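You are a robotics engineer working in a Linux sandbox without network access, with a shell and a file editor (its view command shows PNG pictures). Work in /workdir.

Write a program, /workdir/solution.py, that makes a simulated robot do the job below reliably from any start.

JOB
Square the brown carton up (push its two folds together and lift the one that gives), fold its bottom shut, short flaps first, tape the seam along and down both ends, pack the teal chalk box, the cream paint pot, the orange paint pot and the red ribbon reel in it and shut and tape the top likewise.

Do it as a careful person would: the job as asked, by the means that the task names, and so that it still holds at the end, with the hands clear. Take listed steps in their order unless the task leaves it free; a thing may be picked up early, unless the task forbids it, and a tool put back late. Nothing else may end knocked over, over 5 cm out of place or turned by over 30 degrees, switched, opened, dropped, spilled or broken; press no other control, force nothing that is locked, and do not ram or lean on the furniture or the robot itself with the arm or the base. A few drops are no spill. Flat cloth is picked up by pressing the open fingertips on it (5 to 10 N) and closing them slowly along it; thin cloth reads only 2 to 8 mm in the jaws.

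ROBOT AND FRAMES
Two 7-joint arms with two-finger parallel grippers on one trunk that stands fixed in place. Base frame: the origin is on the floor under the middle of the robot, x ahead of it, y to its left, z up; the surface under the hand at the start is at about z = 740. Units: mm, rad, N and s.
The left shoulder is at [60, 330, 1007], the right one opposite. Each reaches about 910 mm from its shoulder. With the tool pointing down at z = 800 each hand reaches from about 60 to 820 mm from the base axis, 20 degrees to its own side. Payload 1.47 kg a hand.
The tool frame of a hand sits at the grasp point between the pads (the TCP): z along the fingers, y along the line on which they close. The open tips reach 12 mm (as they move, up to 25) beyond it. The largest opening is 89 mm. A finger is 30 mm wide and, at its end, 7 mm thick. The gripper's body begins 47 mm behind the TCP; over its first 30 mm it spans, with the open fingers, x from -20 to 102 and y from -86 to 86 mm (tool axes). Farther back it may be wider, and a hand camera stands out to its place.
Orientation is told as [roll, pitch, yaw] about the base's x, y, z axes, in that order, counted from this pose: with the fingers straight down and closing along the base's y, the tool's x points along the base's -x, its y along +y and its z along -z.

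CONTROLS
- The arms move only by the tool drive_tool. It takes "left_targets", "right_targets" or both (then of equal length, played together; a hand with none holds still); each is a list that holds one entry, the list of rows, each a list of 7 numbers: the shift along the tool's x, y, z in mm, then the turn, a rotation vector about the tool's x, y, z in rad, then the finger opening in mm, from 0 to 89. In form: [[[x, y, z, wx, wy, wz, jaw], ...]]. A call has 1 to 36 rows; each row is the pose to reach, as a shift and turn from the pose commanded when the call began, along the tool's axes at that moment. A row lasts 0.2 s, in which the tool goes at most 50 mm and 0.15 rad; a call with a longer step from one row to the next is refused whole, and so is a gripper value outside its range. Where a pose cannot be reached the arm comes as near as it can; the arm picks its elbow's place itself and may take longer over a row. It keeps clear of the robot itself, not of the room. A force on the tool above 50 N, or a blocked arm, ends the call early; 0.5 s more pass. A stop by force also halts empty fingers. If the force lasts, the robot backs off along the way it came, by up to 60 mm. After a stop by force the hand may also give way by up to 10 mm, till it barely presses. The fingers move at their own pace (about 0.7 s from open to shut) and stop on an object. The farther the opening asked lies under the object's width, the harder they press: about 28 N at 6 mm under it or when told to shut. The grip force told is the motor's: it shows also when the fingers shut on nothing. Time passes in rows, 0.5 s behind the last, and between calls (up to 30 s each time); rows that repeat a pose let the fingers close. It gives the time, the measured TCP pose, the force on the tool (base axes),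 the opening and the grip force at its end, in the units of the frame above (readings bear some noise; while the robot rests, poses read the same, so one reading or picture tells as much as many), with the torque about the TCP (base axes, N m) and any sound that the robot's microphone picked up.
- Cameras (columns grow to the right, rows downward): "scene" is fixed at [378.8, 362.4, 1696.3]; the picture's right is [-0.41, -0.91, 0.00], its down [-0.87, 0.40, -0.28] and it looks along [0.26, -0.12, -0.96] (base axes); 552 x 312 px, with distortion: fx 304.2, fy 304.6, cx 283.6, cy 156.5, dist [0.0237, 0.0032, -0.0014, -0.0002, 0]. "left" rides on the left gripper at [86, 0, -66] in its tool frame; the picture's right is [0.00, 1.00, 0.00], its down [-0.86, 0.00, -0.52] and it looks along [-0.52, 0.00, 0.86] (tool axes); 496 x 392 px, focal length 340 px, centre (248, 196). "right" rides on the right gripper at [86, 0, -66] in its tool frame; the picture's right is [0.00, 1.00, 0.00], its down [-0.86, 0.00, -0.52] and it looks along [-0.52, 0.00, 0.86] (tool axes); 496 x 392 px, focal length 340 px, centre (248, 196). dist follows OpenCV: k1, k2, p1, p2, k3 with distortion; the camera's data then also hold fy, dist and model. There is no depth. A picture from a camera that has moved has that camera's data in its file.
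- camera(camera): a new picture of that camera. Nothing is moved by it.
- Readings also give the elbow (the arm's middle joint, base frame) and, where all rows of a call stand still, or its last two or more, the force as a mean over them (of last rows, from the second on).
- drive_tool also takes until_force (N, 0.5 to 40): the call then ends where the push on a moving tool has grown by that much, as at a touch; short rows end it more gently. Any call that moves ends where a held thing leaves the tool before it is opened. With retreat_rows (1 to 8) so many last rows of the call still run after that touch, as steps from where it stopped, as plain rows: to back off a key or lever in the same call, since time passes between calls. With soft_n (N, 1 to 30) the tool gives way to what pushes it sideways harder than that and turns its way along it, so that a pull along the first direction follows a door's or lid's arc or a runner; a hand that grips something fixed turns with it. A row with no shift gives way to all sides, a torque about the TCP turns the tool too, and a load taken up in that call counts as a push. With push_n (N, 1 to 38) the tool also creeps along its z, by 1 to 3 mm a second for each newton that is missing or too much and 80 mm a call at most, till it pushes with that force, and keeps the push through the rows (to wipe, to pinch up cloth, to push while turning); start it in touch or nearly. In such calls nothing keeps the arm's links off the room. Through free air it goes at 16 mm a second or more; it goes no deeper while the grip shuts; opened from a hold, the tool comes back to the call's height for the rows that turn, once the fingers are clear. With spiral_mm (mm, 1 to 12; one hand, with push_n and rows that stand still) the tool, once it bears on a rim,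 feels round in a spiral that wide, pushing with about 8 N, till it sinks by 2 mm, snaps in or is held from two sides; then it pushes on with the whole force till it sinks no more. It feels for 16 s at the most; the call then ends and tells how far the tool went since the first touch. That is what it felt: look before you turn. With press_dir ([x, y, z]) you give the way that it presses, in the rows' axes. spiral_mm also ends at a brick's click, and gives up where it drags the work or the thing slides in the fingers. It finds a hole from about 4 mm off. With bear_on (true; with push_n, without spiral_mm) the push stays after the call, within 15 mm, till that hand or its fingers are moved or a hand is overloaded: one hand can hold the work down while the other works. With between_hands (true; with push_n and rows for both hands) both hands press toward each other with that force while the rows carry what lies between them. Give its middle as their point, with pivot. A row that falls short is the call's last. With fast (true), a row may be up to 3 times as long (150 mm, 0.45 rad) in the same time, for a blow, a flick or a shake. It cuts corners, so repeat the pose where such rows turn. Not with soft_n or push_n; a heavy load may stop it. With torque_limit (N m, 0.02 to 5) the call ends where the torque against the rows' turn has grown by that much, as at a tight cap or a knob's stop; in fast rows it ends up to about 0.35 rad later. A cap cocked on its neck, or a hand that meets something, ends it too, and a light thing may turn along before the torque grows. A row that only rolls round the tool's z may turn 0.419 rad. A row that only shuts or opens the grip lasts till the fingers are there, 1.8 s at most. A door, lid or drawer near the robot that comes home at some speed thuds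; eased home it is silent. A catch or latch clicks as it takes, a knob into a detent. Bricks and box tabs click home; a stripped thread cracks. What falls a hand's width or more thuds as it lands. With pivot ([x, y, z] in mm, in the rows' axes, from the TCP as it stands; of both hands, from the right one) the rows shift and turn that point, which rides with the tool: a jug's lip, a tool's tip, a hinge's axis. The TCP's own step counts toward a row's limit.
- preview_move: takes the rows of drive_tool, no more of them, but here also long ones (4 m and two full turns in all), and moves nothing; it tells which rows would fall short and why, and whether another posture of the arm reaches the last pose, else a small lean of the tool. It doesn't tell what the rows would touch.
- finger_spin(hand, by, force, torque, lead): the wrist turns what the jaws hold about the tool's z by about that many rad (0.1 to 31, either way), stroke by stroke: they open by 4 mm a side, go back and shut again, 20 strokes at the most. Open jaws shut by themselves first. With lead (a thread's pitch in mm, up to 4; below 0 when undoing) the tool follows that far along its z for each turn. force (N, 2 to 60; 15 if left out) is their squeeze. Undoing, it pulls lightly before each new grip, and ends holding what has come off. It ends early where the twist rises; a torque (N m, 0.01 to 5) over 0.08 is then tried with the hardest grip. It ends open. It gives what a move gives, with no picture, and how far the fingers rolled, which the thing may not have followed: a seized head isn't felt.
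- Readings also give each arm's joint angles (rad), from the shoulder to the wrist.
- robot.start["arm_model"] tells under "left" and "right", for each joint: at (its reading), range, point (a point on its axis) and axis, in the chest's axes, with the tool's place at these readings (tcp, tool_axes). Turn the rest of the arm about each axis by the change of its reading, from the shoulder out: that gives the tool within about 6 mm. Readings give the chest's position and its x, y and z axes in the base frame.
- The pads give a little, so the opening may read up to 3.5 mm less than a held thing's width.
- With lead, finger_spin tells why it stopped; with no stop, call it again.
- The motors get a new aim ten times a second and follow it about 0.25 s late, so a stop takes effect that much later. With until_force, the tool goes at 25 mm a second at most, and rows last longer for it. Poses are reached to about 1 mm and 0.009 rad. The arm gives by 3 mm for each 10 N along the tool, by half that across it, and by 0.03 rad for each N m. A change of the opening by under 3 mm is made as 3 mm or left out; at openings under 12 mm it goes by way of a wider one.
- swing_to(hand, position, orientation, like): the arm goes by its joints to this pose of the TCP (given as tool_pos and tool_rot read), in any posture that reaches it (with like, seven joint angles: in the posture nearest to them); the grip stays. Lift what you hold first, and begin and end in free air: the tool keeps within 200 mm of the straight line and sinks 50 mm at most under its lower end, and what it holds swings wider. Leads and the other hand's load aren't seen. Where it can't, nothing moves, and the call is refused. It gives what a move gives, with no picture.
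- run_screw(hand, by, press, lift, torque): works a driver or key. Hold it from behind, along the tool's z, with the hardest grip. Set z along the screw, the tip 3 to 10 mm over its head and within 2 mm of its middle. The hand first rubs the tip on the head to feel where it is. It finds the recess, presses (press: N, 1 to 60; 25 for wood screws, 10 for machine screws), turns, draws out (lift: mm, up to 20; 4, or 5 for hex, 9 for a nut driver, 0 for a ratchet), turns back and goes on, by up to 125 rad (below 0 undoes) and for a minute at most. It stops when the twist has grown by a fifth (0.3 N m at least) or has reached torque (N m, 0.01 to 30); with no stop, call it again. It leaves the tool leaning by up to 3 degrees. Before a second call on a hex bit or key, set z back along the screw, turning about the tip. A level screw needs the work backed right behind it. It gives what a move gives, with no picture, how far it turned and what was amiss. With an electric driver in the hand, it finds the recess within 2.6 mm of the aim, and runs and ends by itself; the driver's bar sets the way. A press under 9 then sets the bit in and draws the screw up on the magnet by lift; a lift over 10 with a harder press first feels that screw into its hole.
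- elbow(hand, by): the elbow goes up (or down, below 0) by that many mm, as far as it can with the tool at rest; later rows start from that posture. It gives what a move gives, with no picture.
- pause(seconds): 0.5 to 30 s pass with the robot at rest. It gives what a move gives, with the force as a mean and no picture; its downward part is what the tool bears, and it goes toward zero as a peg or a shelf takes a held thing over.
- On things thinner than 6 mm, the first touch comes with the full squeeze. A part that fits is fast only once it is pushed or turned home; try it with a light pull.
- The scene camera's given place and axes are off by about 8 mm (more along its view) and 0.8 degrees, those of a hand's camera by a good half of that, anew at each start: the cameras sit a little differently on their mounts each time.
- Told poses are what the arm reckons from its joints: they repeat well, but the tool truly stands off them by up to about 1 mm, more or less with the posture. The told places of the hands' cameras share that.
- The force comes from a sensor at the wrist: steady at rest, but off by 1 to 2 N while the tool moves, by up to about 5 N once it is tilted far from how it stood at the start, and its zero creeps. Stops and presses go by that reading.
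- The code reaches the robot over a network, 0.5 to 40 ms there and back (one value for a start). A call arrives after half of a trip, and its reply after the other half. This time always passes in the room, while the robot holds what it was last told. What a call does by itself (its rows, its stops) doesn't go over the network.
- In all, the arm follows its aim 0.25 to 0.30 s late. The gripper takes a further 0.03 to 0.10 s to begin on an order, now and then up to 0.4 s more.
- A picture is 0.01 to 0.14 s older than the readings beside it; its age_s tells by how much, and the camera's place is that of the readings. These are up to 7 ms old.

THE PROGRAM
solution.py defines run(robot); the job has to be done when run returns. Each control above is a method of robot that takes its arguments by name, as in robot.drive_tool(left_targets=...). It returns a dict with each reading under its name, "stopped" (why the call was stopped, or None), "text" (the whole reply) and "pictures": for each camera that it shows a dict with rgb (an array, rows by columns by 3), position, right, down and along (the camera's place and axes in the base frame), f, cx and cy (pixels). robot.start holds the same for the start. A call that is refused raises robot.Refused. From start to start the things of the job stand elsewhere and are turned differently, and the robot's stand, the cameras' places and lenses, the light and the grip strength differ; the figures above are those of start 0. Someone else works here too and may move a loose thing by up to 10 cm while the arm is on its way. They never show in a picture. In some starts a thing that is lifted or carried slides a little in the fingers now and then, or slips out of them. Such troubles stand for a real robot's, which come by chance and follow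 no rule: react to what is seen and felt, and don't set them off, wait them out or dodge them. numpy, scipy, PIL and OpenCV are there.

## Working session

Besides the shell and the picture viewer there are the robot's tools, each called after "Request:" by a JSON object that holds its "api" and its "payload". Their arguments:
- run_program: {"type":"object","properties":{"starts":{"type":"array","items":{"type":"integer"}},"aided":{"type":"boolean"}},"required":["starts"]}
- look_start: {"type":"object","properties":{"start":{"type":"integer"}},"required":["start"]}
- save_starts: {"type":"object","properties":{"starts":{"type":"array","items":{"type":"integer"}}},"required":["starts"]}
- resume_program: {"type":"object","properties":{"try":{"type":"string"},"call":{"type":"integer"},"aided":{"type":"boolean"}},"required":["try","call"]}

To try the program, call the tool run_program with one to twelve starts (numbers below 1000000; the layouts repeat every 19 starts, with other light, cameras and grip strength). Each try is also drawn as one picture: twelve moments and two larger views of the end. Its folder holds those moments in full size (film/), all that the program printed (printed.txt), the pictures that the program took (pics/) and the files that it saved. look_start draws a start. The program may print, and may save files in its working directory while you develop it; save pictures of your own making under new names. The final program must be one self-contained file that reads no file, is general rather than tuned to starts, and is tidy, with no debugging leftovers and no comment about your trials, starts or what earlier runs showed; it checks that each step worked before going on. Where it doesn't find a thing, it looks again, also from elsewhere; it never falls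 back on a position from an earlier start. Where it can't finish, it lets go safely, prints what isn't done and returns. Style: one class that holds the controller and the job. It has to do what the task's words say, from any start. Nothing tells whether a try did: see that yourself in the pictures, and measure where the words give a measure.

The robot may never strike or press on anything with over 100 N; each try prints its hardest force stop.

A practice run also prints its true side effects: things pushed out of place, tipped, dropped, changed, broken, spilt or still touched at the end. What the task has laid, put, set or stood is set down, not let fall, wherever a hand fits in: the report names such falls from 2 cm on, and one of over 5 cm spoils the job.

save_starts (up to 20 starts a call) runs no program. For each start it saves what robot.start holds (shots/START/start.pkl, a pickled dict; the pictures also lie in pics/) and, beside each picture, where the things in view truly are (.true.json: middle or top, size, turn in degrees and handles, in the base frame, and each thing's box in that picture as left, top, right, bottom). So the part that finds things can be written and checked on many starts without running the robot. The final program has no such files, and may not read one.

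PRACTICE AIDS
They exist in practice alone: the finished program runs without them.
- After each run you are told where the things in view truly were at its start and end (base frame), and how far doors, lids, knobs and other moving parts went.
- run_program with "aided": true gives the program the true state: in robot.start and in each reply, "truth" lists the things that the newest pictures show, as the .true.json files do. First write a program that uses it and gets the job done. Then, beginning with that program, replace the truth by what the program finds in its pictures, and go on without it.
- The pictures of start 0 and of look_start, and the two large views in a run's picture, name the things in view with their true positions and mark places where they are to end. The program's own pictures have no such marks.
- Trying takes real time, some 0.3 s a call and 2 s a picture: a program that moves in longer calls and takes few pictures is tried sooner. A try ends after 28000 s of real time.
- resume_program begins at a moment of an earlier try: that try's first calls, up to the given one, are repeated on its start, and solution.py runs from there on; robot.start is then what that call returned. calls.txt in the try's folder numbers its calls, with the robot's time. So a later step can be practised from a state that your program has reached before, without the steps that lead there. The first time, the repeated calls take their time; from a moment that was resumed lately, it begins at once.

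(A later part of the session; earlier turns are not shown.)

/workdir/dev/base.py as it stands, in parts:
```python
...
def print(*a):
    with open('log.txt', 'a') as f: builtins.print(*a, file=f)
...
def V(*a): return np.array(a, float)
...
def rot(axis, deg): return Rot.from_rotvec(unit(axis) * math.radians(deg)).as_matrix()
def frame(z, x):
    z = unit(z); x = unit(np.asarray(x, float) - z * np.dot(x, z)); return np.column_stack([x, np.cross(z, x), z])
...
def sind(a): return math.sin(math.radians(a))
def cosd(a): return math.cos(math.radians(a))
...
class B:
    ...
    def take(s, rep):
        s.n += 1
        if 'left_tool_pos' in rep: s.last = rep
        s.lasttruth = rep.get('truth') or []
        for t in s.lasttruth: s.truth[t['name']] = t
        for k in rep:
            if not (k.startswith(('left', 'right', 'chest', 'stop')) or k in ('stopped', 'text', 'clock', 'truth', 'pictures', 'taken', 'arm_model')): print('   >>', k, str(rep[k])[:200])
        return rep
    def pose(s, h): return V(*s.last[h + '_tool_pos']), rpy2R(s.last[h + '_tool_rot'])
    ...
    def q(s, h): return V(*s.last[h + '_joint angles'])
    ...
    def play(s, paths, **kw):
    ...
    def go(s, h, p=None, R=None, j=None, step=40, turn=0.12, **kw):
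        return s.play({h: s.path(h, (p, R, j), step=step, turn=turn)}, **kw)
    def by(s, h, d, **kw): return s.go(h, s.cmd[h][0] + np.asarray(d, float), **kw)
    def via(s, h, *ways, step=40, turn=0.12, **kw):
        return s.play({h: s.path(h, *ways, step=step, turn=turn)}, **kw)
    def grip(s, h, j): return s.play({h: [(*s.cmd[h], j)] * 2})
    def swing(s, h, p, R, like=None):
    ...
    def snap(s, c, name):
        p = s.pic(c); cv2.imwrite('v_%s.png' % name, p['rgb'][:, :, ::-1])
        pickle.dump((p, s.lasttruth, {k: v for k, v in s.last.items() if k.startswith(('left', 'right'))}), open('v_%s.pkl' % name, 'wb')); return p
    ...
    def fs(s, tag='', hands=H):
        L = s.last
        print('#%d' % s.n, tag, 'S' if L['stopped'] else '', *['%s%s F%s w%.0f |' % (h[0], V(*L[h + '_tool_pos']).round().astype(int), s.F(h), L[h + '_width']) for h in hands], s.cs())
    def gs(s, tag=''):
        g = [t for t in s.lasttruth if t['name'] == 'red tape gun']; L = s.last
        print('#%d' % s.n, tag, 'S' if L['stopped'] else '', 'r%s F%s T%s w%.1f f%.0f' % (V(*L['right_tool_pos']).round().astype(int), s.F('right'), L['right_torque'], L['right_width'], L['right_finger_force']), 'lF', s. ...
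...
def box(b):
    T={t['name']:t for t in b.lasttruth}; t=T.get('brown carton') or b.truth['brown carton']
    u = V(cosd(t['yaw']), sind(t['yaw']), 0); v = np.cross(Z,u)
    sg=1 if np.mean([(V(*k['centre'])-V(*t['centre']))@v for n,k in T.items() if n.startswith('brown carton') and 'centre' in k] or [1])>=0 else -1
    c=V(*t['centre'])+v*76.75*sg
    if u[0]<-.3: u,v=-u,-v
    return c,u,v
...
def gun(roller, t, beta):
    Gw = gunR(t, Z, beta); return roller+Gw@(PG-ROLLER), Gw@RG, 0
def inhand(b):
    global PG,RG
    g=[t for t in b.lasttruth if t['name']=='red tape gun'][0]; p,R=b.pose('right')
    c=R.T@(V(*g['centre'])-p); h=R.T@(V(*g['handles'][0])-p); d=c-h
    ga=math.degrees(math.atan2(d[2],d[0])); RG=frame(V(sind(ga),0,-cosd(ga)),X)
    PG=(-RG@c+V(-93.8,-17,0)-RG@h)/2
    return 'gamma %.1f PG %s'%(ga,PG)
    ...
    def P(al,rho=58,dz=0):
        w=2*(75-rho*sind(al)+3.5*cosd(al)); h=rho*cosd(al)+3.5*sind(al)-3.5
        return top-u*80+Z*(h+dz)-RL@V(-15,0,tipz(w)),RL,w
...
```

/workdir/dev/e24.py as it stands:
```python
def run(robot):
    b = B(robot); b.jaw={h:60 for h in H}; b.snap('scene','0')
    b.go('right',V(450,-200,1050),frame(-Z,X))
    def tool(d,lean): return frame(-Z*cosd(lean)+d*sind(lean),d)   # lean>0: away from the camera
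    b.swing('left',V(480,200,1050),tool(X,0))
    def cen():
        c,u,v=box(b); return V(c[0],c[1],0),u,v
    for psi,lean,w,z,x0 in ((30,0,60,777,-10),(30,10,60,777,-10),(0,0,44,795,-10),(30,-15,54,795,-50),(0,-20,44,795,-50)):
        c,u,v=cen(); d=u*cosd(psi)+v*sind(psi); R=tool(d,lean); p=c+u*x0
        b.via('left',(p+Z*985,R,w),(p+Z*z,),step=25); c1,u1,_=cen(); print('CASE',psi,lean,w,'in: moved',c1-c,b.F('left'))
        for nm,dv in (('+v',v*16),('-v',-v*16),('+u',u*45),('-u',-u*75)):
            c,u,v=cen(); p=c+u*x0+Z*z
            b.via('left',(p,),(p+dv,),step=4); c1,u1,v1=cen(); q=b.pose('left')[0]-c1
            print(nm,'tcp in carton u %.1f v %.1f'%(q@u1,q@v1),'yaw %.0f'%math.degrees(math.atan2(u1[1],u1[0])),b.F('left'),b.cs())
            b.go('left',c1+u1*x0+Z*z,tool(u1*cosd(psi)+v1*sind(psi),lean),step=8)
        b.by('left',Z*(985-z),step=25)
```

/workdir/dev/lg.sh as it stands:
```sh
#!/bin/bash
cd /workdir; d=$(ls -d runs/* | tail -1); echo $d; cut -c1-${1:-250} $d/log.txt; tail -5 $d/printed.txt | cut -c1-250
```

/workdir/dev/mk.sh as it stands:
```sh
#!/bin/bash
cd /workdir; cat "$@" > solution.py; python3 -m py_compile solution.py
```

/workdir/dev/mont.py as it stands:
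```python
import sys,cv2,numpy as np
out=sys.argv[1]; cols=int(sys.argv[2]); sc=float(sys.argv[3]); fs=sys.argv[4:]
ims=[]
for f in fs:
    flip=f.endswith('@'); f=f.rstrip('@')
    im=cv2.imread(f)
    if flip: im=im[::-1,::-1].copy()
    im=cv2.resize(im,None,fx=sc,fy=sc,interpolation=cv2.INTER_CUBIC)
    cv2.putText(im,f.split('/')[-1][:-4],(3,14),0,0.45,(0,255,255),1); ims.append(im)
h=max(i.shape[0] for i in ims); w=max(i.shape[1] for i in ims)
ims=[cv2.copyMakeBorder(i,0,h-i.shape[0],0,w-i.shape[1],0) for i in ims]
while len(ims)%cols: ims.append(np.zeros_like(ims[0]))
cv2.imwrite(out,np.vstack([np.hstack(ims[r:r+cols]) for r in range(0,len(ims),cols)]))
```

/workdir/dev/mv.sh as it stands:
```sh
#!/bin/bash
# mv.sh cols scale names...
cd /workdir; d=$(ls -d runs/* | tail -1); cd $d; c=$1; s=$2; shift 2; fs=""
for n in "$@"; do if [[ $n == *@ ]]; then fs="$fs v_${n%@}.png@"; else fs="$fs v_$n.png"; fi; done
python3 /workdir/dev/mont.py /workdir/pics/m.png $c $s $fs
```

```bash
cd /workdir; cat > dev/e25.py <<'E'
def run(robot):
    b = B(robot); print(robot.start['text'][:150].replace('\n','|'), robot.start['stopped']); b.snap('right','r'); b.gs('now'); b.snap('scene','0')
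    if b.last['right_width']<10: return
    c,u,v=box(b); b.snap('right','r'); print(inhand(b))
    G = rot(Z, 14); o=V(459,-300,769); R=G@frame(V(sind(20),0,-cosd(20)),X); p=o+G@V(-65,-17,0); nose=o+G@V(150,-17,-29)
    arc=lambda a: nose+rot(G@Y,a)@(p-nose)
    for k in range(6):
      for tgt in ((arc(30)+Z*150,R),gun(V(450,-150,980),-u,85)):
        b.go('right',*tgt,turn=.1); b.gs(k)
        if b.last['right_width']<10: print(b.last['text']); return
        print(inhand(b))
E
dev/mk.sh dev/base.py dev/e25.py
```

```text
(no output)
```

Request:
{"api": "resume_program", "payload": {"try": "033_start1", "call": 169, "aided": true}}

```text
start 1: the program ran to its end; ended at 334 s after 11 calls; force stops 0; side effects: none; picture: runs/040_start1/film.png
truly, at the start (base frame, mm): brown carton middle [499.0, 70.0, 742.0], turned -95.0 degrees; teal chalk box middle [579.0, 355.0, 752.0], turned 55.0 degrees; brown carton inside top [457.0, 73.0, 819.0], turned -95.0 degrees; cream paint pot middle [490.0, 285.0, 767.0], turned 79.0 degrees; orange paint pot middle [388.0, 333.0, 767.0], turned 154.0 degrees; red ribbon reel middle [592.0, 251.0, 755.0], turned 109.0 degrees; brown carton back wall middle [487.0, -80.0, 751.0], turned to 178.0 degrees (shut 90.0, open 0.0); brown carton back bottom flap middle [401.0, -73.0, 751.0], turned to 0.0 degrees (shut 90.0, open 0.0); brown carton back top flap middle [573.0, -87.0, 751.0], turned to 0.0 degrees (shut 90.0, open 0.0); brown carton front bottom flap middle [413.0, 76.0, 742.0], turned to -0.0 degrees (shut 90.0, open 0.0); brown carton left wall middle [502.0, 105.0, 748.0], turned to 2.0 degrees (shut 90.0, open 0.0); brown carton left bottom flap middle [420.0, 111.0, 748.0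], turned to 0.0 degrees (shut 90.0, open 0.0); brown carton front top flap middle [585.0, 63.0, 742.0], turned to -0.0 degrees (shut 90.0, open 0.0); red tape gun middle [459.0, -300.0, 769.0], turned 14.0 degrees; brown carton left top flap middle [584.0, 98.0, 748.0], turned to 0.0 degrees (shut 90.0, open 0.0); carton leaflet middle [784.0, 4.0, 873.0], turned -85.0 degrees
truly, at the end (base frame, mm): brown carton middle [460.0, -18.0, 864.0], turned -21.0 degrees; teal chalk box middle [579.0, 355.0, 752.0], turned 55.0 degrees; brown carton inside top [488.0, 54.0, 906.0], turned -21.0 degrees; cream paint pot middle [490.0, 285.0, 767.0], turned 79.0 degrees; orange paint pot middle [388.0, 333.0, 767.0], turned 154.0 degrees; red ribbon reel middle [592.0, 251.0, 755.0], turned 109.0 degrees; brown carton back bottom flap middle [503.0, 90.0, 912.0], turned to 90.3 degrees (shut 90.0, open 0.0); brown carton back wall middle [517.0, 125.0, 864.0], turned to 90.2 degrees (shut 90.0, open 0.0); red tape gun middle [487.0, -329.0, 769.0], turned 22.0 degrees; brown carton left bottom flap middle [420.0, 81.0, 908.0], turned to 90.0 degrees (shut 90.0, open 0.0); brown carton right bottom flap middle [557.0, 27.0, 908.0], turned to 90.0 degrees (shut 90.0, open 0.0); brown carton front bottom flap middle [474.0, 18.0, 912.0], turned to 90.2 degrees (shut 90.0, open 0.0); red rose pick middle [425.0, -507.0, 777.0], turned -27.0 degrees; orange pumpkin pick middle [500.0, -508.0, 782.0], turned -121.0 degrees; brown carton left wall middle [385.0, 95.0, 864.0], turned to 89.8 degrees (shut 90.0, open 0.0); yellow taper candle middle [572.0, -508.0, 807.0], turned -90.0 degrees
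truly, parts that move: brown carton back wall turns from 90 (shut) to 0 (open) degrees: 178 at the start, 90.2 to 178 on the way, 90.2 at the end; brown carton back bottom flap turns from 90 (shut) to 0 (open) degrees: 0 at the start, 0 to 90.3 on the way, 90.3 at the end; brown carton back top flap turns from 90 (shut) to 0 (open) degrees: 0 at the start, 0 to 0 on the way, 0 at the end; brown carton front bottom flap turns from 90 (shut) to 0 (open) degrees: -0 at the start, -0 to 90.2 on the way, 90.2 at the end; brown carton left wall turns from 90 (shut) to 0 (open) degrees: 2 at the start, 2 to 89.8 on the way, 89.8 at the end; brown carton left bottom flap turns from 90 (shut) to 0 (open) degrees: 0 at the start, 0 to 90 on the way, 90 at the end; brown carton front top flap turns from 90 (shut) to 0 (open) degrees: -0 at the start, -0 to -0 on the way, -0 at the end; brown carton left top flap turns from 90 (shut) to 0 (open) degrees: 0 at the start, 0 to 0 on the way, 0 at the end
```

```bash
cd /workdir; dev/lg.sh 170
```

```text
runs/040_start1
clock: 297.0|left_tool_pos: [558.5, 240.9, 1084.5]|left_tool_rot: [0.003, -0.175, -1.936]|left_ft_force: [0.2, 0.1, 0.1]|left_torque: [-0.01, 0.02, -0 None
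#1 now  r[ 466 -153 1191] F[-0.4  0.  -3.9] T[0.06, 0.12, -0.02] w22.0 f20 lF [0.2 0.1 0.1] ([487.0, -164.0, 1125.0], -18.0, 90, [[464.0, -156.0, 1217.0]])
gamma 45.0 PG [-68.  -17.8  -3.4]
#4 0  r[ 441 -321 1022] F[-0.2 -0.3 -3.9] T[-0.12, 0.34, 0.02] w22.0 f20 lF [0. 0. 0.] ([498.0, -290.0, 996.0], 13.0, 25, [[419.0, -326.0, 1037.0]])
gamma 44.9 PG [-67.8 -17.3  -3.4]
#5 0  r[ 465 -151 1192] F[ 0.1 -1.3 -4.2] T[0.26, 0.16, 0.11] w22.0 f20 lF [ 0.2  0.  -0.2] ([484.0, -163.0, 1126.0], -26.0, 90, [[462.0, -154.0, 1218.0]])
gamma 44.9 PG [-67.7 -17.2  -3.5]
#6 1  r[ 441 -321 1024] F[-0.3 -0.3 -3.9] T[-0.1, 0.27, 0.04] w22.0 f20 lF [0.3 0.2 0.4] ([497.0, -290.0, 997.0], 14.0, 25, [[419.0, -326.0, 1038.0]])
gamma 45.3 PG [-67.7 -17.2  -3.3]
#7 1  r[ 466 -151 1192] F[-0.1 -1.1 -3.9] T[0.13, 0.09, 0.03] w22.0 f20 lF [-0.1  0.1 -0.2] ([486.0, -163.0, 1125.0], -21.0, 90, [[463.0, -154.0, 1217.0]])
gamma 44.7 PG [-68.6 -17.3  -3.5]
#8 2  r[ 440 -321 1023] F[-0.5 -0.7 -4.3] T[-0.03, 0.27, 0.05] w22.0 f20 lF [ 0.5  0.1 -0.2] ([497.0, -290.0, 997.0], 13.0, 25, [[418.0, -326.0, 1037.0]])
gamma 44.7 PG [-67.8 -16.7  -3.1]
#9 2  r[ 465 -152 1193] F[ 0.2 -0.9 -4.1] T[0.15, 0.14, 0.08] w22.0 f20 lF [ 0.4 -0.1  0.1] ([485.0, -164.0, 1127.0], -22.0, 90, [[462.0, -155.0, 1219.0]])
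gamma 44.7 PG [-67.9 -17.2  -3.8]
   >> heard thud
STOP stopped in row 23 (right hand): the held thing left the tool; the commanded pose
#11 3  r[ 443 -322 1023] F[-0.3 -0.6  0.1] T[0.09, -0.03, 0.05] w0.0 f16 lF [ 0.2  0.1 -0.1] ([487.0, -329.0, 769.0], 22.0, 0, [[407.0, -380.0, 769.0]])
clock: 334.4
left_tool_pos: [558.7, 240.9, 1084.4]
left_tool_rot: [0.003, -0.175, -1.936]
left_ft_force: [0.2, 0.1, -0.1]
left_torque: [-0.02, 0.01, -0.01]
left_width: 60.1
left_finger_force: 0.1
left_joint angles: [0.358, 0.14, -0.288, 1.543, 0.208, 1.515, 1.26]
left_elbow: [149.9, 312.0, 1290.0]
right_tool_pos: [442.6, -322.0, 1022.8]
right_tool_rot: [0.0, 0.353, -2.899]
right_ft_force: [-0.3, -0.6, 0.1]
right_torque: [0.09, -0.03, 0.05]
right_width: 0.0
right_finger_force: 15.9
right_joint angles: [0.597, -0.688, -0.522, 2.515, -0.358, 0.909, 0.051]
right_elbow: [-50.0, -435.9, 1261.9]
right joints allow a turn about the tool's z of: [4.189, -3.665]
chest position: [0.0, -0.1, 1007.1]
chest axes: [[1.0, 0.0, 0.0001], [0.0, 1.0, 0.0], [-0.0001, 0.0, 1.0]]
```

```bash
cd /workdir
cat > dev/e25.py <<'E'
def ease(b,h,p,R,n):
    a=(*b.cmd[h],b.jaw[h]); w=Rot.from_matrix(a[1].T@R).as_rotvec(); P=[]
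    for k in range(1,n+1):
        s=(1-math.cos(math.pi*k/n))/2; P.append((a[0]+(p-a[0])*s,a[1]@Rot.from_rotvec(w*s).as_matrix(),0))
    return b.play({h:P})
def run(robot):
    b = B(robot); b.snap('right','r'); b.snap('scene','0')
    c,u,v=box(b); b.snap('right','r'); print(inhand(b))
    G = rot(Z, 14); o=V(459,-300,769); R=G@frame(V(sind(20),0,-cosd(20)),X); p=o+G@V(-65,-17,0); nose=o+G@V(150,-17,-29)
    arc=lambda a: nose+rot(G@Y,a)@(p-nose)
    def st(tag):
        L=b.last; print(tag,L['clock'],L['right_width'],L['right_torque'],inhand(b) if L['right_width']>10 else 'LOST')
        if L['right_width']<10: raise SystemExit
    ease(b,'right',arc(30)+Z*20,R,36); st('ease')
    for k in range(3):
        b.take(robot.pause(seconds=20)); b.snap('right','r'); st('pause')
    for step in (10,20,30,40,49,49):
        b.by('right',Z*step*3,step=step); st(('up',step)); b.by('right',-Z*step*3,step=step); st(('down',step))
    for turn in (.05,.1,.145,.145):
        for ax in (G@X,G@Y,Z):
            b.go('right',R=rot(ax,25)@R,turn=turn); b.go('right',R=R,turn=turn); st(('turn',turn))
E
dev/mk.sh dev/base.py dev/e25.py
```

```text
(no output)
```

Request:
{"api": "resume_program", "payload": {"try": "033_start1", "call": 169, "aided": true}}

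```text
start 1: the program ran to its end; ended at 376 s after 18 calls; force stops 0; side effects: none; picture: runs/041_start1/film.png
truly, at the start (base frame, mm): brown carton middle [499.0, 70.0, 742.0], turned -95.0 degrees; teal chalk box middle [579.0, 355.0, 752.0], turned 55.0 degrees; brown carton inside top [457.0, 73.0, 819.0], turned -95.0 degrees; cream paint pot middle [490.0, 285.0, 767.0], turned 79.0 degrees; orange paint pot middle [388.0, 333.0, 767.0], turned 154.0 degrees; red ribbon reel middle [592.0, 251.0, 755.0], turned 109.0 degrees; brown carton back wall middle [487.0, -80.0, 751.0], turned to 178.0 degrees (shut 90.0, open 0.0); brown carton back bottom flap middle [401.0, -73.0, 751.0], turned to 0.0 degrees (shut 90.0, open 0.0); brown carton back top flap middle [573.0, -87.0, 751.0], turned to 0.0 degrees (shut 90.0, open 0.0); brown carton front bottom flap middle [413.0, 76.0, 742.0], turned to -0.0 degrees (shut 90.0, open 0.0); brown carton left wall middle [502.0, 105.0, 748.0], turned to 2.0 degrees (shut 90.0, open 0.0); brown carton left bottom flap middle [420.0, 111.0, 748.0], turned to 0.0 degrees (shut 90.0, open 0.0); brown carton front top flap middle [585.0, 63.0, 742.0], turned to -0.0 degrees (shut 90.0, open 0.0); red tape gun middle [459.0, -300.0, 769.0], turned 14.0 degrees; brown carton left top flap middle [584.0, 98.0, 748.0], turned to 0.0 degrees (shut 90.0, open 0.0); carton leaflet middle [784.0, 4.0, 873.0], turned -85.0 degrees
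truly, at the end (base frame, mm): brown carton middle [460.0, -18.0, 864.0], turned -21.0 degrees; teal chalk box middle [579.0, 355.0, 752.0], turned 55.0 degrees; brown carton inside top [488.0, 54.0, 906.0], turned -21.0 degrees; cream paint pot middle [490.0, 285.0, 767.0], turned 79.0 degrees; orange paint pot middle [388.0, 333.0, 767.0], turned 154.0 degrees; red ribbon reel middle [592.0, 251.0, 755.0], turned 109.0 degrees; brown carton back bottom flap middle [503.0, 90.0, 912.0], turned to 90.3 degrees (shut 90.0, open 0.0); red tape gun middle [458.0, -331.0, 769.0], turned 21.0 degrees; brown carton back wall middle [517.0, 125.0, 864.0], turned to 90.2 degrees (shut 90.0, open 0.0); brown carton left bottom flap middle [420.0, 81.0, 908.0], turned to 90.0 degrees (shut 90.0, open 0.0); brown carton right bottom flap middle [557.0, 27.0, 908.0], turned to 90.0 degrees (shut 90.0, open 0.0); red rose pick middle [425.0, -507.0, 777.0], turned -27.0 degrees; brown carton front bottom flap middle [474.0, 18.0, 912.0], turned to 90.2 degrees (shut 90.0, open 0.0); orange pumpkin pick middle [500.0, -508.0, 782.0], turned -121.0 degrees; yellow taper candle middle [572.0, -508.0, 807.0], turned -90.0 degrees; brown carton left wall middle [385.0, 95.0, 864.0], turned to 89.8 degrees (shut 90.0, open 0.0)
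truly, parts that move: brown carton back wall turns from 90 (shut) to 0 (open) degrees: 178 at the start, 90.2 to 178 on the way, 90.2 at the end; brown carton back bottom flap turns from 90 (shut) to 0 (open) degrees: 0 at the start, 0 to 90.3 on the way, 90.3 at the end; brown carton back top flap turns from 90 (shut) to 0 (open) degrees: 0 at the start, 0 to 0 on the way, 0 at the end; brown carton front bottom flap turns from 90 (shut) to 0 (open) degrees: -0 at the start, -0 to 90.2 on the way, 90.2 at the end; brown carton left wall turns from 90 (shut) to 0 (open) degrees: 2 at the start, 2 to 89.8 on the way, 89.8 at the end; brown carton left bottom flap turns from 90 (shut) to 0 (open) degrees: 0 at the start, 0 to 90 on the way, 90 at the end; brown carton front top flap turns from 90 (shut) to 0 (open) degrees: -0 at the start, -0 to -0 on the way, -0 at the end; brown carton left top flap turns from 90 (shut) to 0 (open) degrees: 0 at the start, 0 to 0 on the way, 0 at the end
```

```bash
cd /workdir; dev/lg.sh 170
```

```text
runs/041_start1
gamma 45.0 PG [-68.  -17.8  -3.4]
ease 304.9 22.0 [-0.11, 0.31, 0.02] gamma 45.4 PG [-68.  -17.4  -3.4]
pause 325.4 22.0 [-0.11, 0.3, 0.02] gamma 45.4 PG [-67.9 -17.3  -3.4]
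pause 345.9 22.0 [-0.14, 0.29, 0.02] gamma 45.4 PG [-67.9 -17.3  -3.4]
pause 366.4 22.0 [-0.13, 0.25, 0.01] gamma 45.4 PG [-67.9 -17.3  -3.4]
('up', 10) 367.6 22.0 [-0.14, 0.32, 0.0] gamma 44.7 PG [-68.6 -17.   -3. ]
('down', 10) 368.8 22.0 [-0.06, 0.27, 0.03] gamma 44.8 PG [-68.  -17.3  -3.1]
('up', 20) 369.9 22.0 [-0.09, 0.27, 0.03] gamma 44.8 PG [-67.9 -17.3  -3.1]
('down', 20) 371.1 22.0 [-0.1, 0.3, 0.03] gamma 44.8 PG [-68.5 -17.2  -2.8]
('up', 30) 372.2 22.0 [-0.13, 0.3, 0.02] gamma 44.6 PG [-68.  -17.3  -2.9]
('down', 30) 373.4 22.0 [-0.13, 0.3, 0.02] gamma 44.8 PG [-68.2 -17.   -3.1]
STOP stopped in row 3 (right hand): the held thing left the tool; the commanded pose 
('up', 40) 375.7 0.0 [0.03, 0.02, 0.02] LOST
```

```bash
cd /workdir
dev/mk.sh dev/base.py dev/e24.py
```

```text
(no output)
```

Request:
{"api": "resume_program", "payload": {"try": "033_start1", "call": 195, "aided": true}}

```text
start 1: the program ran to its end; ended at 466 s after 53 calls; force stops 0; side effects: none; picture: runs/042_start1/film.png
truly, at the start (base frame, mm): brown carton middle [499.0, 70.0, 742.0], turned -95.0 degrees; teal chalk box middle [579.0, 355.0, 752.0], turned 55.0 degrees; brown carton inside top [457.0, 73.0, 819.0], turned -95.0 degrees; cream paint pot middle [490.0, 285.0, 767.0], turned 79.0 degrees; orange paint pot middle [388.0, 333.0, 767.0], turned 154.0 degrees; red ribbon reel middle [592.0, 251.0, 755.0], turned 109.0 degrees; brown carton back wall middle [487.0, -80.0, 751.0], turned to 178.0 degrees (shut 90.0, open 0.0); brown carton back bottom flap middle [401.0, -73.0, 751.0], turned to 0.0 degrees (shut 90.0, open 0.0); brown carton back top flap middle [573.0, -87.0, 751.0], turned to 0.0 degrees (shut 90.0, open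 0.0); brown carton front bottom flap middle [413.0, 76.0, 742.0], turned to -0.0 degrees (shut 90.0, open 0.0); brown carton left wall middle [502.0, 105.0, 748.0], turned to 2.0 degrees (shut 90.0, open 0.0); brown carton left bottom flap middle [420.0, 111.0, 748.0], turned to 0.0 degrees (shut 90.0, open 0.0); brown carton front top flap middle [585.0, 63.0, 742.0], turned to -0.0 degrees (shut 90.0, open 0.0); red tape gun middle [459.0, -300.0, 769.0], turned 14.0 degrees; brown carton left top flap middle [584.0, 98.0, 748.0], turned to 0.0 degrees (shut 90.0, open 0.0); carton leaflet middle [784.0, 4.0, 873.0], turned -85.0 degrees
truly, at the end (base frame, mm): brown carton middle [355.0, 8.0, 790.0], turned 158.0 degrees; teal chalk box middle [579.0, 355.0, 752.0], turned 55.0 degrees; brown carton right top flap middle [280.0, 122.0, 872.0], turned to -1.0 degrees (shut 90.0, open 0.0); brown carton back top flap middle [413.0, 150.0, 876.0], turned to 0.6 degrees (shut 90.0, open 0.0); brown carton front top flap middle [355.0, 8.0, 876.0], turned to -0.1 degrees (shut 90.0, open 0.0); brown carton left top flap middle [488.0, 37.0, 872.0], turned to -0.5 degrees (shut 90.0, open 0.0); brown carton right wall middle [281.0, 122.0, 790.0], turned to 89.8 degrees (shut 90.0, open 0.0); brown carton back wall middle [413.0, 151.0, 790.0], turned to 90.2 degrees (shut 90.0, open 0.0); brown carton right bottom flap middle [316.0, 107.0, 746.0], turned to 89.8 degrees (shut 90.0, open 0.0); brown carton back bottom flap middle [399.0, 115.0, 742.0], turned to 90.1 degrees (shut 90.0, open 0.0); brown carton front bottom flap middle [369.0, 44.0, 742.0], turned to 90.1 degrees (shut 90.0, open 0.0); brown carton left wall middle [488.0, 37.0, 790.0], turned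 to 89.8 degrees (shut 90.0, open 0.0); brown carton left bottom flap middle [452.0, 51.0, 746.0], turned to 89.8 degrees (shut 90.0, open 0.0); orange pumpkin pick middle [500.0, -508.0, 782.0], turned -121.0 degrees; carton leaflet middle [784.0, 4.0, 873.0], turned -85.0 degrees
truly, parts that move: brown carton back wall turns from 90 (shut) to 0 (open) degrees: 178 at the start, 90.2 to 178 on the way, 90.2 at the end; brown carton back bottom flap turns from 90 (shut) to 0 (open) degrees: 0 at the start, 0 to 90.2 on the way, 90.1 at the end; brown carton back top flap turns from 90 (shut) to 0 (open) degrees: 0 at the start, 0 to 0.6 on the way, 0.6 at the end; brown carton front bottom flap turns from 90 (shut) to 0 (open) degrees: -0 at the start, -0 to 90.2 on the way, 90.1 at the end; brown carton left wall turns from 90 (shut) to 0 (open) degrees: 2 at the start, 2 to 89.8 on the way, 89.8 at the end; brown carton left bottom flap turns from 90 (shut) to 0 (open) degrees: 0 at the start, 0 to 89.9 on the way, 89.8 at the end; brown carton front top flap turns from 90 (shut) to 0 (open) degrees: -0 at the start, -0.1 to -0 on the way, -0.1 at the end; brown carton left top flap turns from 90 (shut) to 0 (open) degrees: 0 at the start, -0.5 to 0 on the way, -0.5 at the end
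```

```bash
cd /workdir; dev/lg.sh 95
```

```text
runs/042_start1
CASE 30 0 60 in: moved [0. 0. 0.] [ 0.3  0.2 -0.4]
+v tcp in carton u -7.1 v 7.1 yaw -2 [ 0.3 -0.4 -0.2] C[495 -27 790] y178 t90 bB=90.2 fB=90.2 l
-v tcp in carton u -12.0 v -6.1 yaw -4 [ 0.   1.  -0.2] C[495 -37 790] y176 t90 bB=90.2 fB=90.2
+u tcp in carton u 14.5 v -2.0 yaw -8 [ 0.2  0.3 -0.2] C[511 -31 790] y172 t90 bB=90.2 fB=90.2 
-u tcp in carton u -55.2 v -5.5 yaw -10 [ 0.4  0.  -0.1] C[479 -33 790] y170 t90 bB=90.2 fB=90.
CASE 30 10 60 in: moved [0. 0. 0.] [ 0.2  0.4 -0.3]
+v tcp in carton u -9.1 v 11.1 yaw -12 [ 0.1 -0.1 -0.3] C[476 -27 790] y168 t90 bB=90.2 fB=90.2
-v tcp in carton u -11.9 v -1.9 yaw -14 [ 0.2  0.9 -0.2] C[473 -41 790] y166 t90 bB=90.2 fB=90.
+u tcp in carton u 25.3 v 2.8 yaw -16 [-0.1  0.3 -0.2] C[479 -41 790] y164 t90 bB=90.2 fB=90.2 
-u tcp in carton u -39.7 v 0.7 yaw -21 [ 0.5  0.4 -0.2] C[426 -38 790] y159 t90 bB=90.2 fB=90.2
CASE 0 0 44 in: moved [0. 0. 0.] [ 0.3  0.2 -0.1]
+v tcp in carton u -7.6 v 3.4 yaw -23 [ 0.   0.1 -0.2] C[426 -24 790] y157 t90 bB=90.2 fB=90.2 
-v tcp in carton u -8.6 v -3.2 yaw -21 [0.4 0.6 0.1] C[423 -36 790] y159 t90 bB=90.2 fB=90.2 lB
+u tcp in carton u 2.6 v 0.3 yaw -21 [-0.2  0.3 -0.1] C[453 -47 790] y159 t90 bB=90.2 fB=90.2 l
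-u tcp in carton u -54.9 v 1.3 yaw -21 [ 0.5  0.5 -0.1] C[425 -37 790] y159 t90 bB=90.2 fB=90.2
CASE 30 -15 54 in: moved [0. 0. 0.] [ 0.1 -0.3  0.3]
+v tcp in carton u -49.3 v 1.3 yaw -21 [ 0.  -0.5 -0.2] C[430 -22 790] y159 t90 bB=90.2 fB=90.2
-v tcp in carton u -50.8 v -13.9 yaw -21 [ 0.4  0.4 -0.3] C[430 -24 790] y159 t90 bB=90.2 fB=90
+u tcp in carton u -4.8 v 1.0 yaw -21 [0.2 0.2 0.1] C[430 -24 790] y159 t90 bB=90.2 fB=90.1 lB=
-u tcp in carton u -74.8 v 0.1 yaw -22 [ 0.2 -0.1 -0.4] C[381  -6 790] y158 t90 bB=90.1 fB=90.1
CASE 0 -20 44 in: moved [0. 0. 0.] [ 0.1 -0.6  0. ]
+v tcp in carton u -46.8 v 3.0 yaw -25 [ 0.  -0.4 -0.2] C[379   8 790] y155 t90 bB=90.1 fB=90.1
-v tcp in carton u -46.8 v -2.9 yaw -22 [ 0.1  0.  -0.2] C[376  -2 790] y158 t90 bB=90.1 fB=90.
+u tcp in carton u -20.2 v -0.0 yaw -22 [-0.2 -0.5 -0.3] C[390  -7 790] y158 t90 bB=90.1 fB=90.
-u tcp in carton u -86.6 v -0.2 yaw -22 [ 0.6 -0.3 -0.2] C[355   8 790] y158 t90 bB=90.1 fB=90.
```

```bash
cd /workdir
cat > dev/e26.py <<'E'
def tool(a,lean):
    d=V(cosd(a),sind(a),0); return frame(-Z*cosd(lean)+d*sind(lean),d)
def run(robot):
    b = B(robot); b.jaw={h:60 for h in H}; b.snap('scene','0')
    c,u,v=box(b)
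    b.swing('left',V(480,260,1050),tool(0,0))
    def G(c,yaw,dz=0,j=30):
        u=V(cosd(yaw),sind(yaw),0); v=np.cross(Z,u)
        return c-v*76.75+Z*(124+dz), frame(-Z,u), j
    b.by('right',Z*80); b.via('right',G(c,0,70),G(c,0,0),step=25); b.grip('right',0)
    c2=V(500,50,c[2])
    b.via('right',*[G(c+(c2-c)*k/4,-25*k/4,0,0) for k in range(1,5)],step=15,turn=.08); b.grip('right',30); b.by('right',Z*60); b.by('right',V(0,-200,50)); b.snap('scene','a'); b.fs()
    c,u,v=box(b); cur=[0]
    def carry(p,a,lean,j):
        p0=b.cmd['left'][0]; n=int(abs(a-cur[0])//20)+1
        b.via('left',(V(p0[0],p0[1],max(p0[2],985)),),*[(V(*(p0+(p-p0)*k/n)[:2],985),tool(cur[0]+(a-cur[0])*k/n,lean),j) for k in range(1,n+1)],(p,)); cur[0]=a
    def pack(name,xy,w,zg,a,lean,uv,psi,zf):
        p=V(*xy,740+zg); carry(p+Z*100,a,lean,w+25)
        b.go('left',p,step=20); b.grip('left',0)
        e=V(c[0],c[1],zf+zg)+u*uv[0]+v*uv[1]
        carry(V(e[0],e[1],985),psi-25,lean,0); print(b.q('left').round(1).tolist())
        b.go('left',e+Z*8,step=15); b.fs('in',['left']); b.go('left',e-Z*6,step=2,until_force=2.5); print(b.pose('left')[0]-e)
        b.grip('left',w+6); b.go('left',V(e[0],e[1],985),step=20); b.snap('left',name[:4]); b.fs('up',['left'])
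        print([(t['centre'],t.get('tilt')) for t in b.lasttruth if t['name']==name],e)
    pack('teal chalk box',(579,355),50,30,55,8,(0,1),-40,747)
    pack('cream paint pot',(490,285),47,48,0,-24,(-78,-9),27,747)
    pack('orange paint pot',(388,333),47,48,-60,-24,(78,9),-153,747)
    pack('red ribbon reel',(592,251),54,31,-30,5,(0,0),-33,771)
    b.go('left',V(450,250,1050)); b.snap('scene','z')
E
dev/mk.sh dev/base.py dev/e26.py
```

```text
(no output)
```

Request:
{"api": "resume_program", "payload": {"try": "033_start1", "call": 195, "aided": true}}

```text
start 1: the program ran to its end; ended at 456 s after 48 calls; force stops 0; side effects: none; picture: runs/043_start1/film.png
truly, at the start (base frame, mm): brown carton middle [499.0, 70.0, 742.0], turned -95.0 degrees; teal chalk box middle [579.0, 355.0, 752.0], turned 55.0 degrees; brown carton inside top [457.0, 73.0, 819.0], turned -95.0 degrees; cream paint pot middle [490.0, 285.0, 767.0], turned 79.0 degrees; orange paint pot middle [388.0, 333.0, 767.0], turned 154.0 degrees; red ribbon reel middle [592.0, 251.0, 755.0], turned 109.0 degrees; brown carton back wall middle [487.0, -80.0, 751.0], turned to 178.0 degrees (shut 90.0, open 0.0); brown carton back bottom flap middle [401.0, -73.0, 751.0], turned to 0.0 degrees (shut 90.0, open 0.0); brown carton back top flap middle [573.0, -87.0, 751.0], turned to 0.0 degrees (shut 90.0, open 0.0); brown carton front bottom flap middle [413.0, 76.0, 742.0], turned to -0.0 degrees (shut 90.0, open 0.0); brown carton left wall middle [502.0, 105.0, 748.0], turned to 2.0 degrees (shut 90.0, open 0.0); brown carton left bottom flap middle [420.0, 111.0, 748.0], turned to 0.0 degrees (shut 90.0, open 0.0); brown carton front top flap middle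 [585.0, 63.0, 742.0], turned to -0.0 degrees (shut 90.0, open 0.0); red tape gun middle [459.0, -300.0, 769.0], turned 14.0 degrees; brown carton left top flap middle [584.0, 98.0, 748.0], turned to 0.0 degrees (shut 90.0, open 0.0); carton leaflet middle [784.0, 4.0, 873.0], turned -85.0 degrees
truly, at the end (base frame, mm): brown carton middle [287.0, 59.0, 790.0], turned 154.0 degrees; teal chalk box middle [279.0, 144.0, 759.0], turned -65.0 degrees; brown carton inside top [320.0, 128.0, 748.0], turned 154.0 degrees; cream paint pot middle [333.0, 156.0, 767.0], turned 109.0 degrees; orange paint pot middle [556.0, 20.0, 767.0], turned 38.0 degrees; red ribbon reel middle [500.0, 50.0, 755.0], turned 80.0 degrees; brown carton back top flap middle [354.0, 196.0, 876.0], turned to 0.6 degrees (shut 90.0, open 0.0); brown carton back wall middle [354.0, 197.0, 790.0], turned to 90.2 degrees (shut 90.0, open 0.0); brown carton left top flap middle [455.0, 62.0, 834.0], turned to -90.5 degrees (shut 90.0, open 0.0); brown carton right top flap middle [242.0, 166.0, 863.0], turned to 40.3 degrees (shut 90.0, open 0.0); brown carton front top flap middle [287.0, 58.0, 876.0], turned to -0.1 degrees (shut 90.0, open 0.0); brown carton left wall middle [421.0, 79.0, 790.0], turned to 89.8 degrees (shut 90.0, open 0.0); brown carton back bottom flap middle [337.0, 162.0, 742.0], turned to 90.1 degrees (shut 90.0, open 0.0); brown carton left bottom flap middle [386.0, 95.0, 746.0], turned to 89.8 degrees (shut 90.0, open 0.0); brown carton right wall middle [220.0, 177.0, 790.0], turned to 89.8 degrees (shut 90.0, open 0.0); brown carton right bottom flap middle [254.0, 160.0, 746.0], turned to 89.8 degrees (shut 90.0, open 0.0)
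truly, parts that move: brown carton back wall turns from 90 (shut) to 0 (open) degrees: 178 at the start, 90.2 to 178 on the way, 90.2 at the end; brown carton back bottom flap turns from 90 (shut) to 0 (open) degrees: 0 at the start, 0 to 90.2 on the way, 90.1 at the end; brown carton back top flap turns from 90 (shut) to 0 (open) degrees: 0 at the start, 0 to 0.6 on the way, 0.6 at the end; brown carton front bottom flap turns from 90 (shut) to 0 (open) degrees: -0 at the start, -0 to 90.2 on the way, 90.1 at the end; brown carton left wall turns from 90 (shut) to 0 (open) degrees: 2 at the start, 2 to 89.8 on the way, 89.8 at the end; brown carton left bottom flap turns from 90 (shut) to 0 (open) degrees: 0 at the start, 0 to 89.9 on the way, 89.8 at the end; brown carton front top flap turns from 90 (shut) to 0 (open) degrees: -0 at the start, -0.2 to 0.2 on the way, -0.1 at the end; brown carton left top flap turns from 90 (shut) to 0 (open) degrees: 0 at the start, -162.7 to 0 on the way, -90.5 at the end
```

```bash
cd /workdir; dev/lg.sh 95; dev/mv.sh 3 1 teal crea oran "red " z; tail -1 runs/043*/calls.txt
```

```text
runs/043_start1
#10   l[ 480  260 1050] F[0.1 0.  0. ] w60 | r[ 467 -219 1024] F[ 0.   0.1 -0.1] w30 | C[467 -1
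[0.3, 0.1, 0.2, 1.9, 0.1, 1.0, -0.6]
#15 in  l[500  51 785] F[ 0.4  0.3 -1.5] w50 | C[467 -19 790] y155 t90 bB=90.2 fB=90.2 lB=89.9 
[ 0.3 -0.1 -0.1]
#19 up  l[499  52 985] F[ 0.3  0.1 -0.5] w56 | C[467 -19 790] y155 t90 bB=90.2 fB=90.2 lW=89.8 
[([500.0, 51.0, 759.0], 0)] [499.9  51.5 777. ]
[0.3, 0.2, 0.2, 1.7, 0.2, 1.6, 0.5]
   >> heard thud
#24 in  l[430  73 813] F[ 0.6  0.4 17.4] w46 | C[394  16 790] y150 t90 bB=90.2 fB=90.2 lB=89.9 
[ 4.9 -1.9 18.9]
#28 up  l[426  76 984] F[ 0.2 -0.2 -0.3] w53 | C[397  16 790] y149 t90 bB=90.2 fB=90.2 lB=89.9 
[([458.0, 105.0, 767.0], 89)] [424.9  75.4 795. ]
[0.4, 0.2, 0.2, 1.9, -0.4, 0.8, -2.2]
#33 in  l[576  24 806] F[3.3 0.7 6.1] w46 | C[318  42 790] y156 t90 bB=90.2 fB=90.2 lB=89.9 lT=
[ 1.9 -1.4  8.4]
   OFF left [-5.2  0.  -1.9] 0.023 q [0.367, 0.182, 0.253, 1.894, -0.412, 0.771, -2.25] []
#37 up  l[569  26 983] F[ 0.6  0.9 -0.5] w53 | C[318  42 790] y156 t90 bB=90.2 fB=90.2 lB=89.8 
[([556.0, 20.0, 767.0], 0)] [573.9  25.8 795. ]
[0.4, 0.1, 0.1, 1.9, 0.0, 1.1, -0.5]
#42 in  l[499  51 810] F[ 2.1 -0.7  2.1] w54 | C[318  42 790] y156 t90 bB=90.1 fB=90.1 lB=89.8 
[-0.7  0.6 -6. ]
#46 up  l[499  51 984] F[ 0.4  0.5 -0.4] w60 | C[287  59 790] y154 t90 bB=90.1 fB=90.1 lB=89.8 
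[([500.0, 50.0, 755.0], 0)] [499.4  50.6 802. ]
243 455.9 s camera[ WARN:0@0.020] global loadsave.cpp:275 findDecoder imread_('v_red'): can't open/read file: check file path/integrity
Traceback (most recent call last):
  File "/workdir/dev/mont.py", line 8, in <module>
    im=cv2.resize(im,None,fx=sc,fy=sc,interpolation=cv2.INTER_CUBIC)
cv2.error: OpenCV(4.12.0) /io/opencv/modules/imgproc/src/resize.cpp:4208: error: (-215:Assertion failed) !ssize.empty() in function 'resize'
```

```bash
cd /workdir
sed -i "s/47,48,0,-24,(-78,-9),27,747/45,48,0,-20,(-79,0),0,747/; s/47,48,-60,-24,(78,9),-153,747/45,48,-60,-20,(79,0),-180,747/; s/'left',name\[:4\]/'left',name[:3]/" dev/e26.py; dev/mk.sh dev/base.py dev/e26.py
```

```text
(no output)
```

Request:
{"api": "resume_program", "payload": {"try": "033_start1", "call": 195, "aided": true}}

```text
start 1: the program ran to its end; ended at 458 s after 48 calls; force stops 0; side effects: none; picture: runs/044_start1/film.png
truly, at the start (base frame, mm): brown carton middle [499.0, 70.0, 742.0], turned -95.0 degrees; teal chalk box middle [579.0, 355.0, 752.0], turned 55.0 degrees; brown carton inside top [457.0, 73.0, 819.0], turned -95.0 degrees; cream paint pot middle [490.0, 285.0, 767.0], turned 79.0 degrees; orange paint pot middle [388.0, 333.0, 767.0], turned 154.0 degrees; red ribbon reel middle [592.0, 251.0, 755.0], turned 109.0 degrees; brown carton back wall middle [487.0, -80.0, 751.0], turned to 178.0 degrees (shut 90.0, open 0.0); brown carton back bottom flap middle [401.0, -73.0, 751.0], turned to 0.0 degrees (shut 90.0, open 0.0); brown carton back top flap middle [573.0, -87.0, 751.0], turned to 0.0 degrees (shut 90.0, open 0.0); brown carton front bottom flap middle [413.0, 76.0, 742.0], turned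 to -0.0 degrees (shut 90.0, open 0.0); brown carton left wall middle [502.0, 105.0, 748.0], turned to 2.0 degrees (shut 90.0, open 0.0); brown carton left bottom flap middle [420.0, 111.0, 748.0], turned to 0.0 degrees (shut 90.0, open 0.0); brown carton front top flap middle [585.0, 63.0, 742.0], turned to -0.0 degrees (shut 90.0, open 0.0); red tape gun middle [459.0, -300.0, 769.0], turned 14.0 degrees; brown carton left top flap middle [584.0, 98.0, 748.0], turned to 0.0 degrees (shut 90.0, open 0.0); carton leaflet middle [784.0, 4.0, 873.0], turned -85.0 degrees
truly, at the end (base frame, mm): brown carton middle [467.0, -20.0, 790.0], turned 155.0 degrees; teal chalk box middle [499.0, 51.0, 759.0], turned -65.0 degrees; cream paint pot middle [427.0, 83.0, 774.0], turned 53.0 degrees; orange paint pot middle [569.0, 17.0, 774.0], turned 8.0 degrees; red ribbon reel middle [500.0, 50.0, 787.0], turned 81.0 degrees; brown carton back top flap middle [532.0, 120.0, 876.0], turned to 0.3 degrees (shut 90.0, open 0.0); brown carton right top flap middle [398.0, 97.0, 872.0], turned to 0.1 degrees (shut 90.0, open 0.0); brown carton front top flap middle [467.0, -20.0, 876.0], turned to -0.2 degrees (shut 90.0, open 0.0); brown carton left top flap middle [601.0, 3.0, 872.0], turned to 0.0 degrees (shut 90.0, open 0.0); brown carton back wall middle [532.0, 120.0, 790.0], turned to 90.2 degrees (shut 90.0, open 0.0); brown carton right wall middle [398.0, 98.0, 790.0], turned to 89.8 degrees (shut 90.0, open 0.0); brown carton right bottom flap middle [433.0, 81.0, 746.0], turned to 89.9 degrees (shut 90.0, open 0.0); brown carton left wall middle [601.0, 3.0, 790.0], turned to 89.8 degrees (shut 90.0, open 0.0); brown carton back bottom flap middle [516.0, 85.0,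 742.0], turned to 90.2 degrees (shut 90.0, open 0.0); brown carton front bottom flap middle [483.0, 15.0, 742.0], turned to 90.2 degrees (shut 90.0, open 0.0); brown carton left bottom flap middle [566.0, 19.0, 746.0], turned to 89.9 degrees (shut 90.0, open 0.0)
truly, parts that move: brown carton back wall turns from 90 (shut) to 0 (open) degrees: 178 at the start, 90.2 to 178 on the way, 90.2 at the end; brown carton back bottom flap turns from 90 (shut) to 0 (open) degrees: 0 at the start, 0 to 90.2 on the way, 90.2 at the end; brown carton back top flap turns from 90 (shut) to 0 (open) degrees: 0 at the start, 0 to 0.6 on the way, 0.3 at the end; brown carton front bottom flap turns from 90 (shut) to 0 (open) degrees: -0 at the start, -0 to 90.2 on the way, 90.2 at the end; brown carton left wall turns from 90 (shut) to 0 (open) degrees: 2 at the start, 2 to 89.8 on the way, 89.8 at the end; brown carton left bottom flap turns from 90 (shut) to 0 (open) degrees: 0 at the start, 0 to 89.9 on the way, 89.9 at the end; brown carton front top flap turns from 90 (shut) to 0 (open) degrees: -0 at the start, -0.2 to 0.2 on the way, -0.2 at the end; brown carton left top flap turns from 90 (shut) to 0 (open) degrees: 0 at the start, 0 to 0 on the way, 0 at the end
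```

```bash
cd /workdir; dev/lg.sh 95; dev/mv.sh 3 1 tea cre ora red z; tail -1 runs/044*/calls.txt
```

```text
runs/044_start1
#10   l[ 480  260 1050] F[0.1 0.  0. ] w60 | r[ 467 -219 1024] F[ 0.   0.1 -0.1] w30 | C[467 -1
[0.3, 0.1, 0.2, 1.9, 0.1, 1.0, -0.6]
#15 in  l[500  51 784] F[ 0.4  0.4 -1.3] w50 | C[467 -19 790] y155 t90 bB=90.2 fB=90.2 lB=89.9 
[ 0.2 -0.1 -0.2]
#19 up  l[499  51 985] F[ 0.7  0.3 -0.3] w56 | C[467 -19 790] y155 t90 bB=90.2 fB=90.2 lW=89.8 
[([500.0, 51.0, 759.0], 0)] [499.9  51.5 777. ]
[0.4, 0.2, 0.2, 1.7, 0.0, 1.6, 0.1]
#24 in  l[428  84 803] F[ 0.1  0.1 -0.9] w46 | C[467 -19 790] y155 t90 bB=90.2 fB=90.2 lB=89.9 
[-0.1 -0.   0.3]
#28 up  l[427  84 985] F[ 0.  -0.1 -0.2] w51 | C[467 -19 790] y155 t90 bB=90.2 fB=90.2 lW=89.8 
[([427.0, 83.0, 774.0], 0)] [427.8  83.9 795. ]
[0.4, 0.2, 0.2, 1.9, -0.1, 0.7, -2.9]
#33 in  l[571  18 803] F[ 0.4  0.6 -0.9] w46 | C[467 -19 790] y155 t90 bB=90.2 fB=90.2 lB=89.9 
[-0.4  0.3  1. ]
#37 up  l[571  18 985] F[0.5 0.4 0.1] w50 | C[467 -20 790] y155 t90 bB=90.2 fB=90.2 lB=89.9 lW=
[([569.0, 17.0, 774.0], 0)] [571.   17.2 795. ]
[0.6, 0.1, -0.0, 1.9, 0.0, 1.1, -0.5]
#42 in  l[500  51 809] F[0.3 0.6 0. ] w54 | C[467 -20 790] y155 t90 bB=90.2 fB=90.2 lB=89.9 lW=
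[ 0.8 -0.3 -0.6]
#46 up  l[498  52 985] F[ 0.   0.2 -0.4] w60 | C[467 -20 790] y155 t90 bB=90.2 fB=90.2 lW=89.8 
[([500.0, 50.0, 787.0], 0)] [499.4  50.6 802. ]
243 457.9 s camera
```

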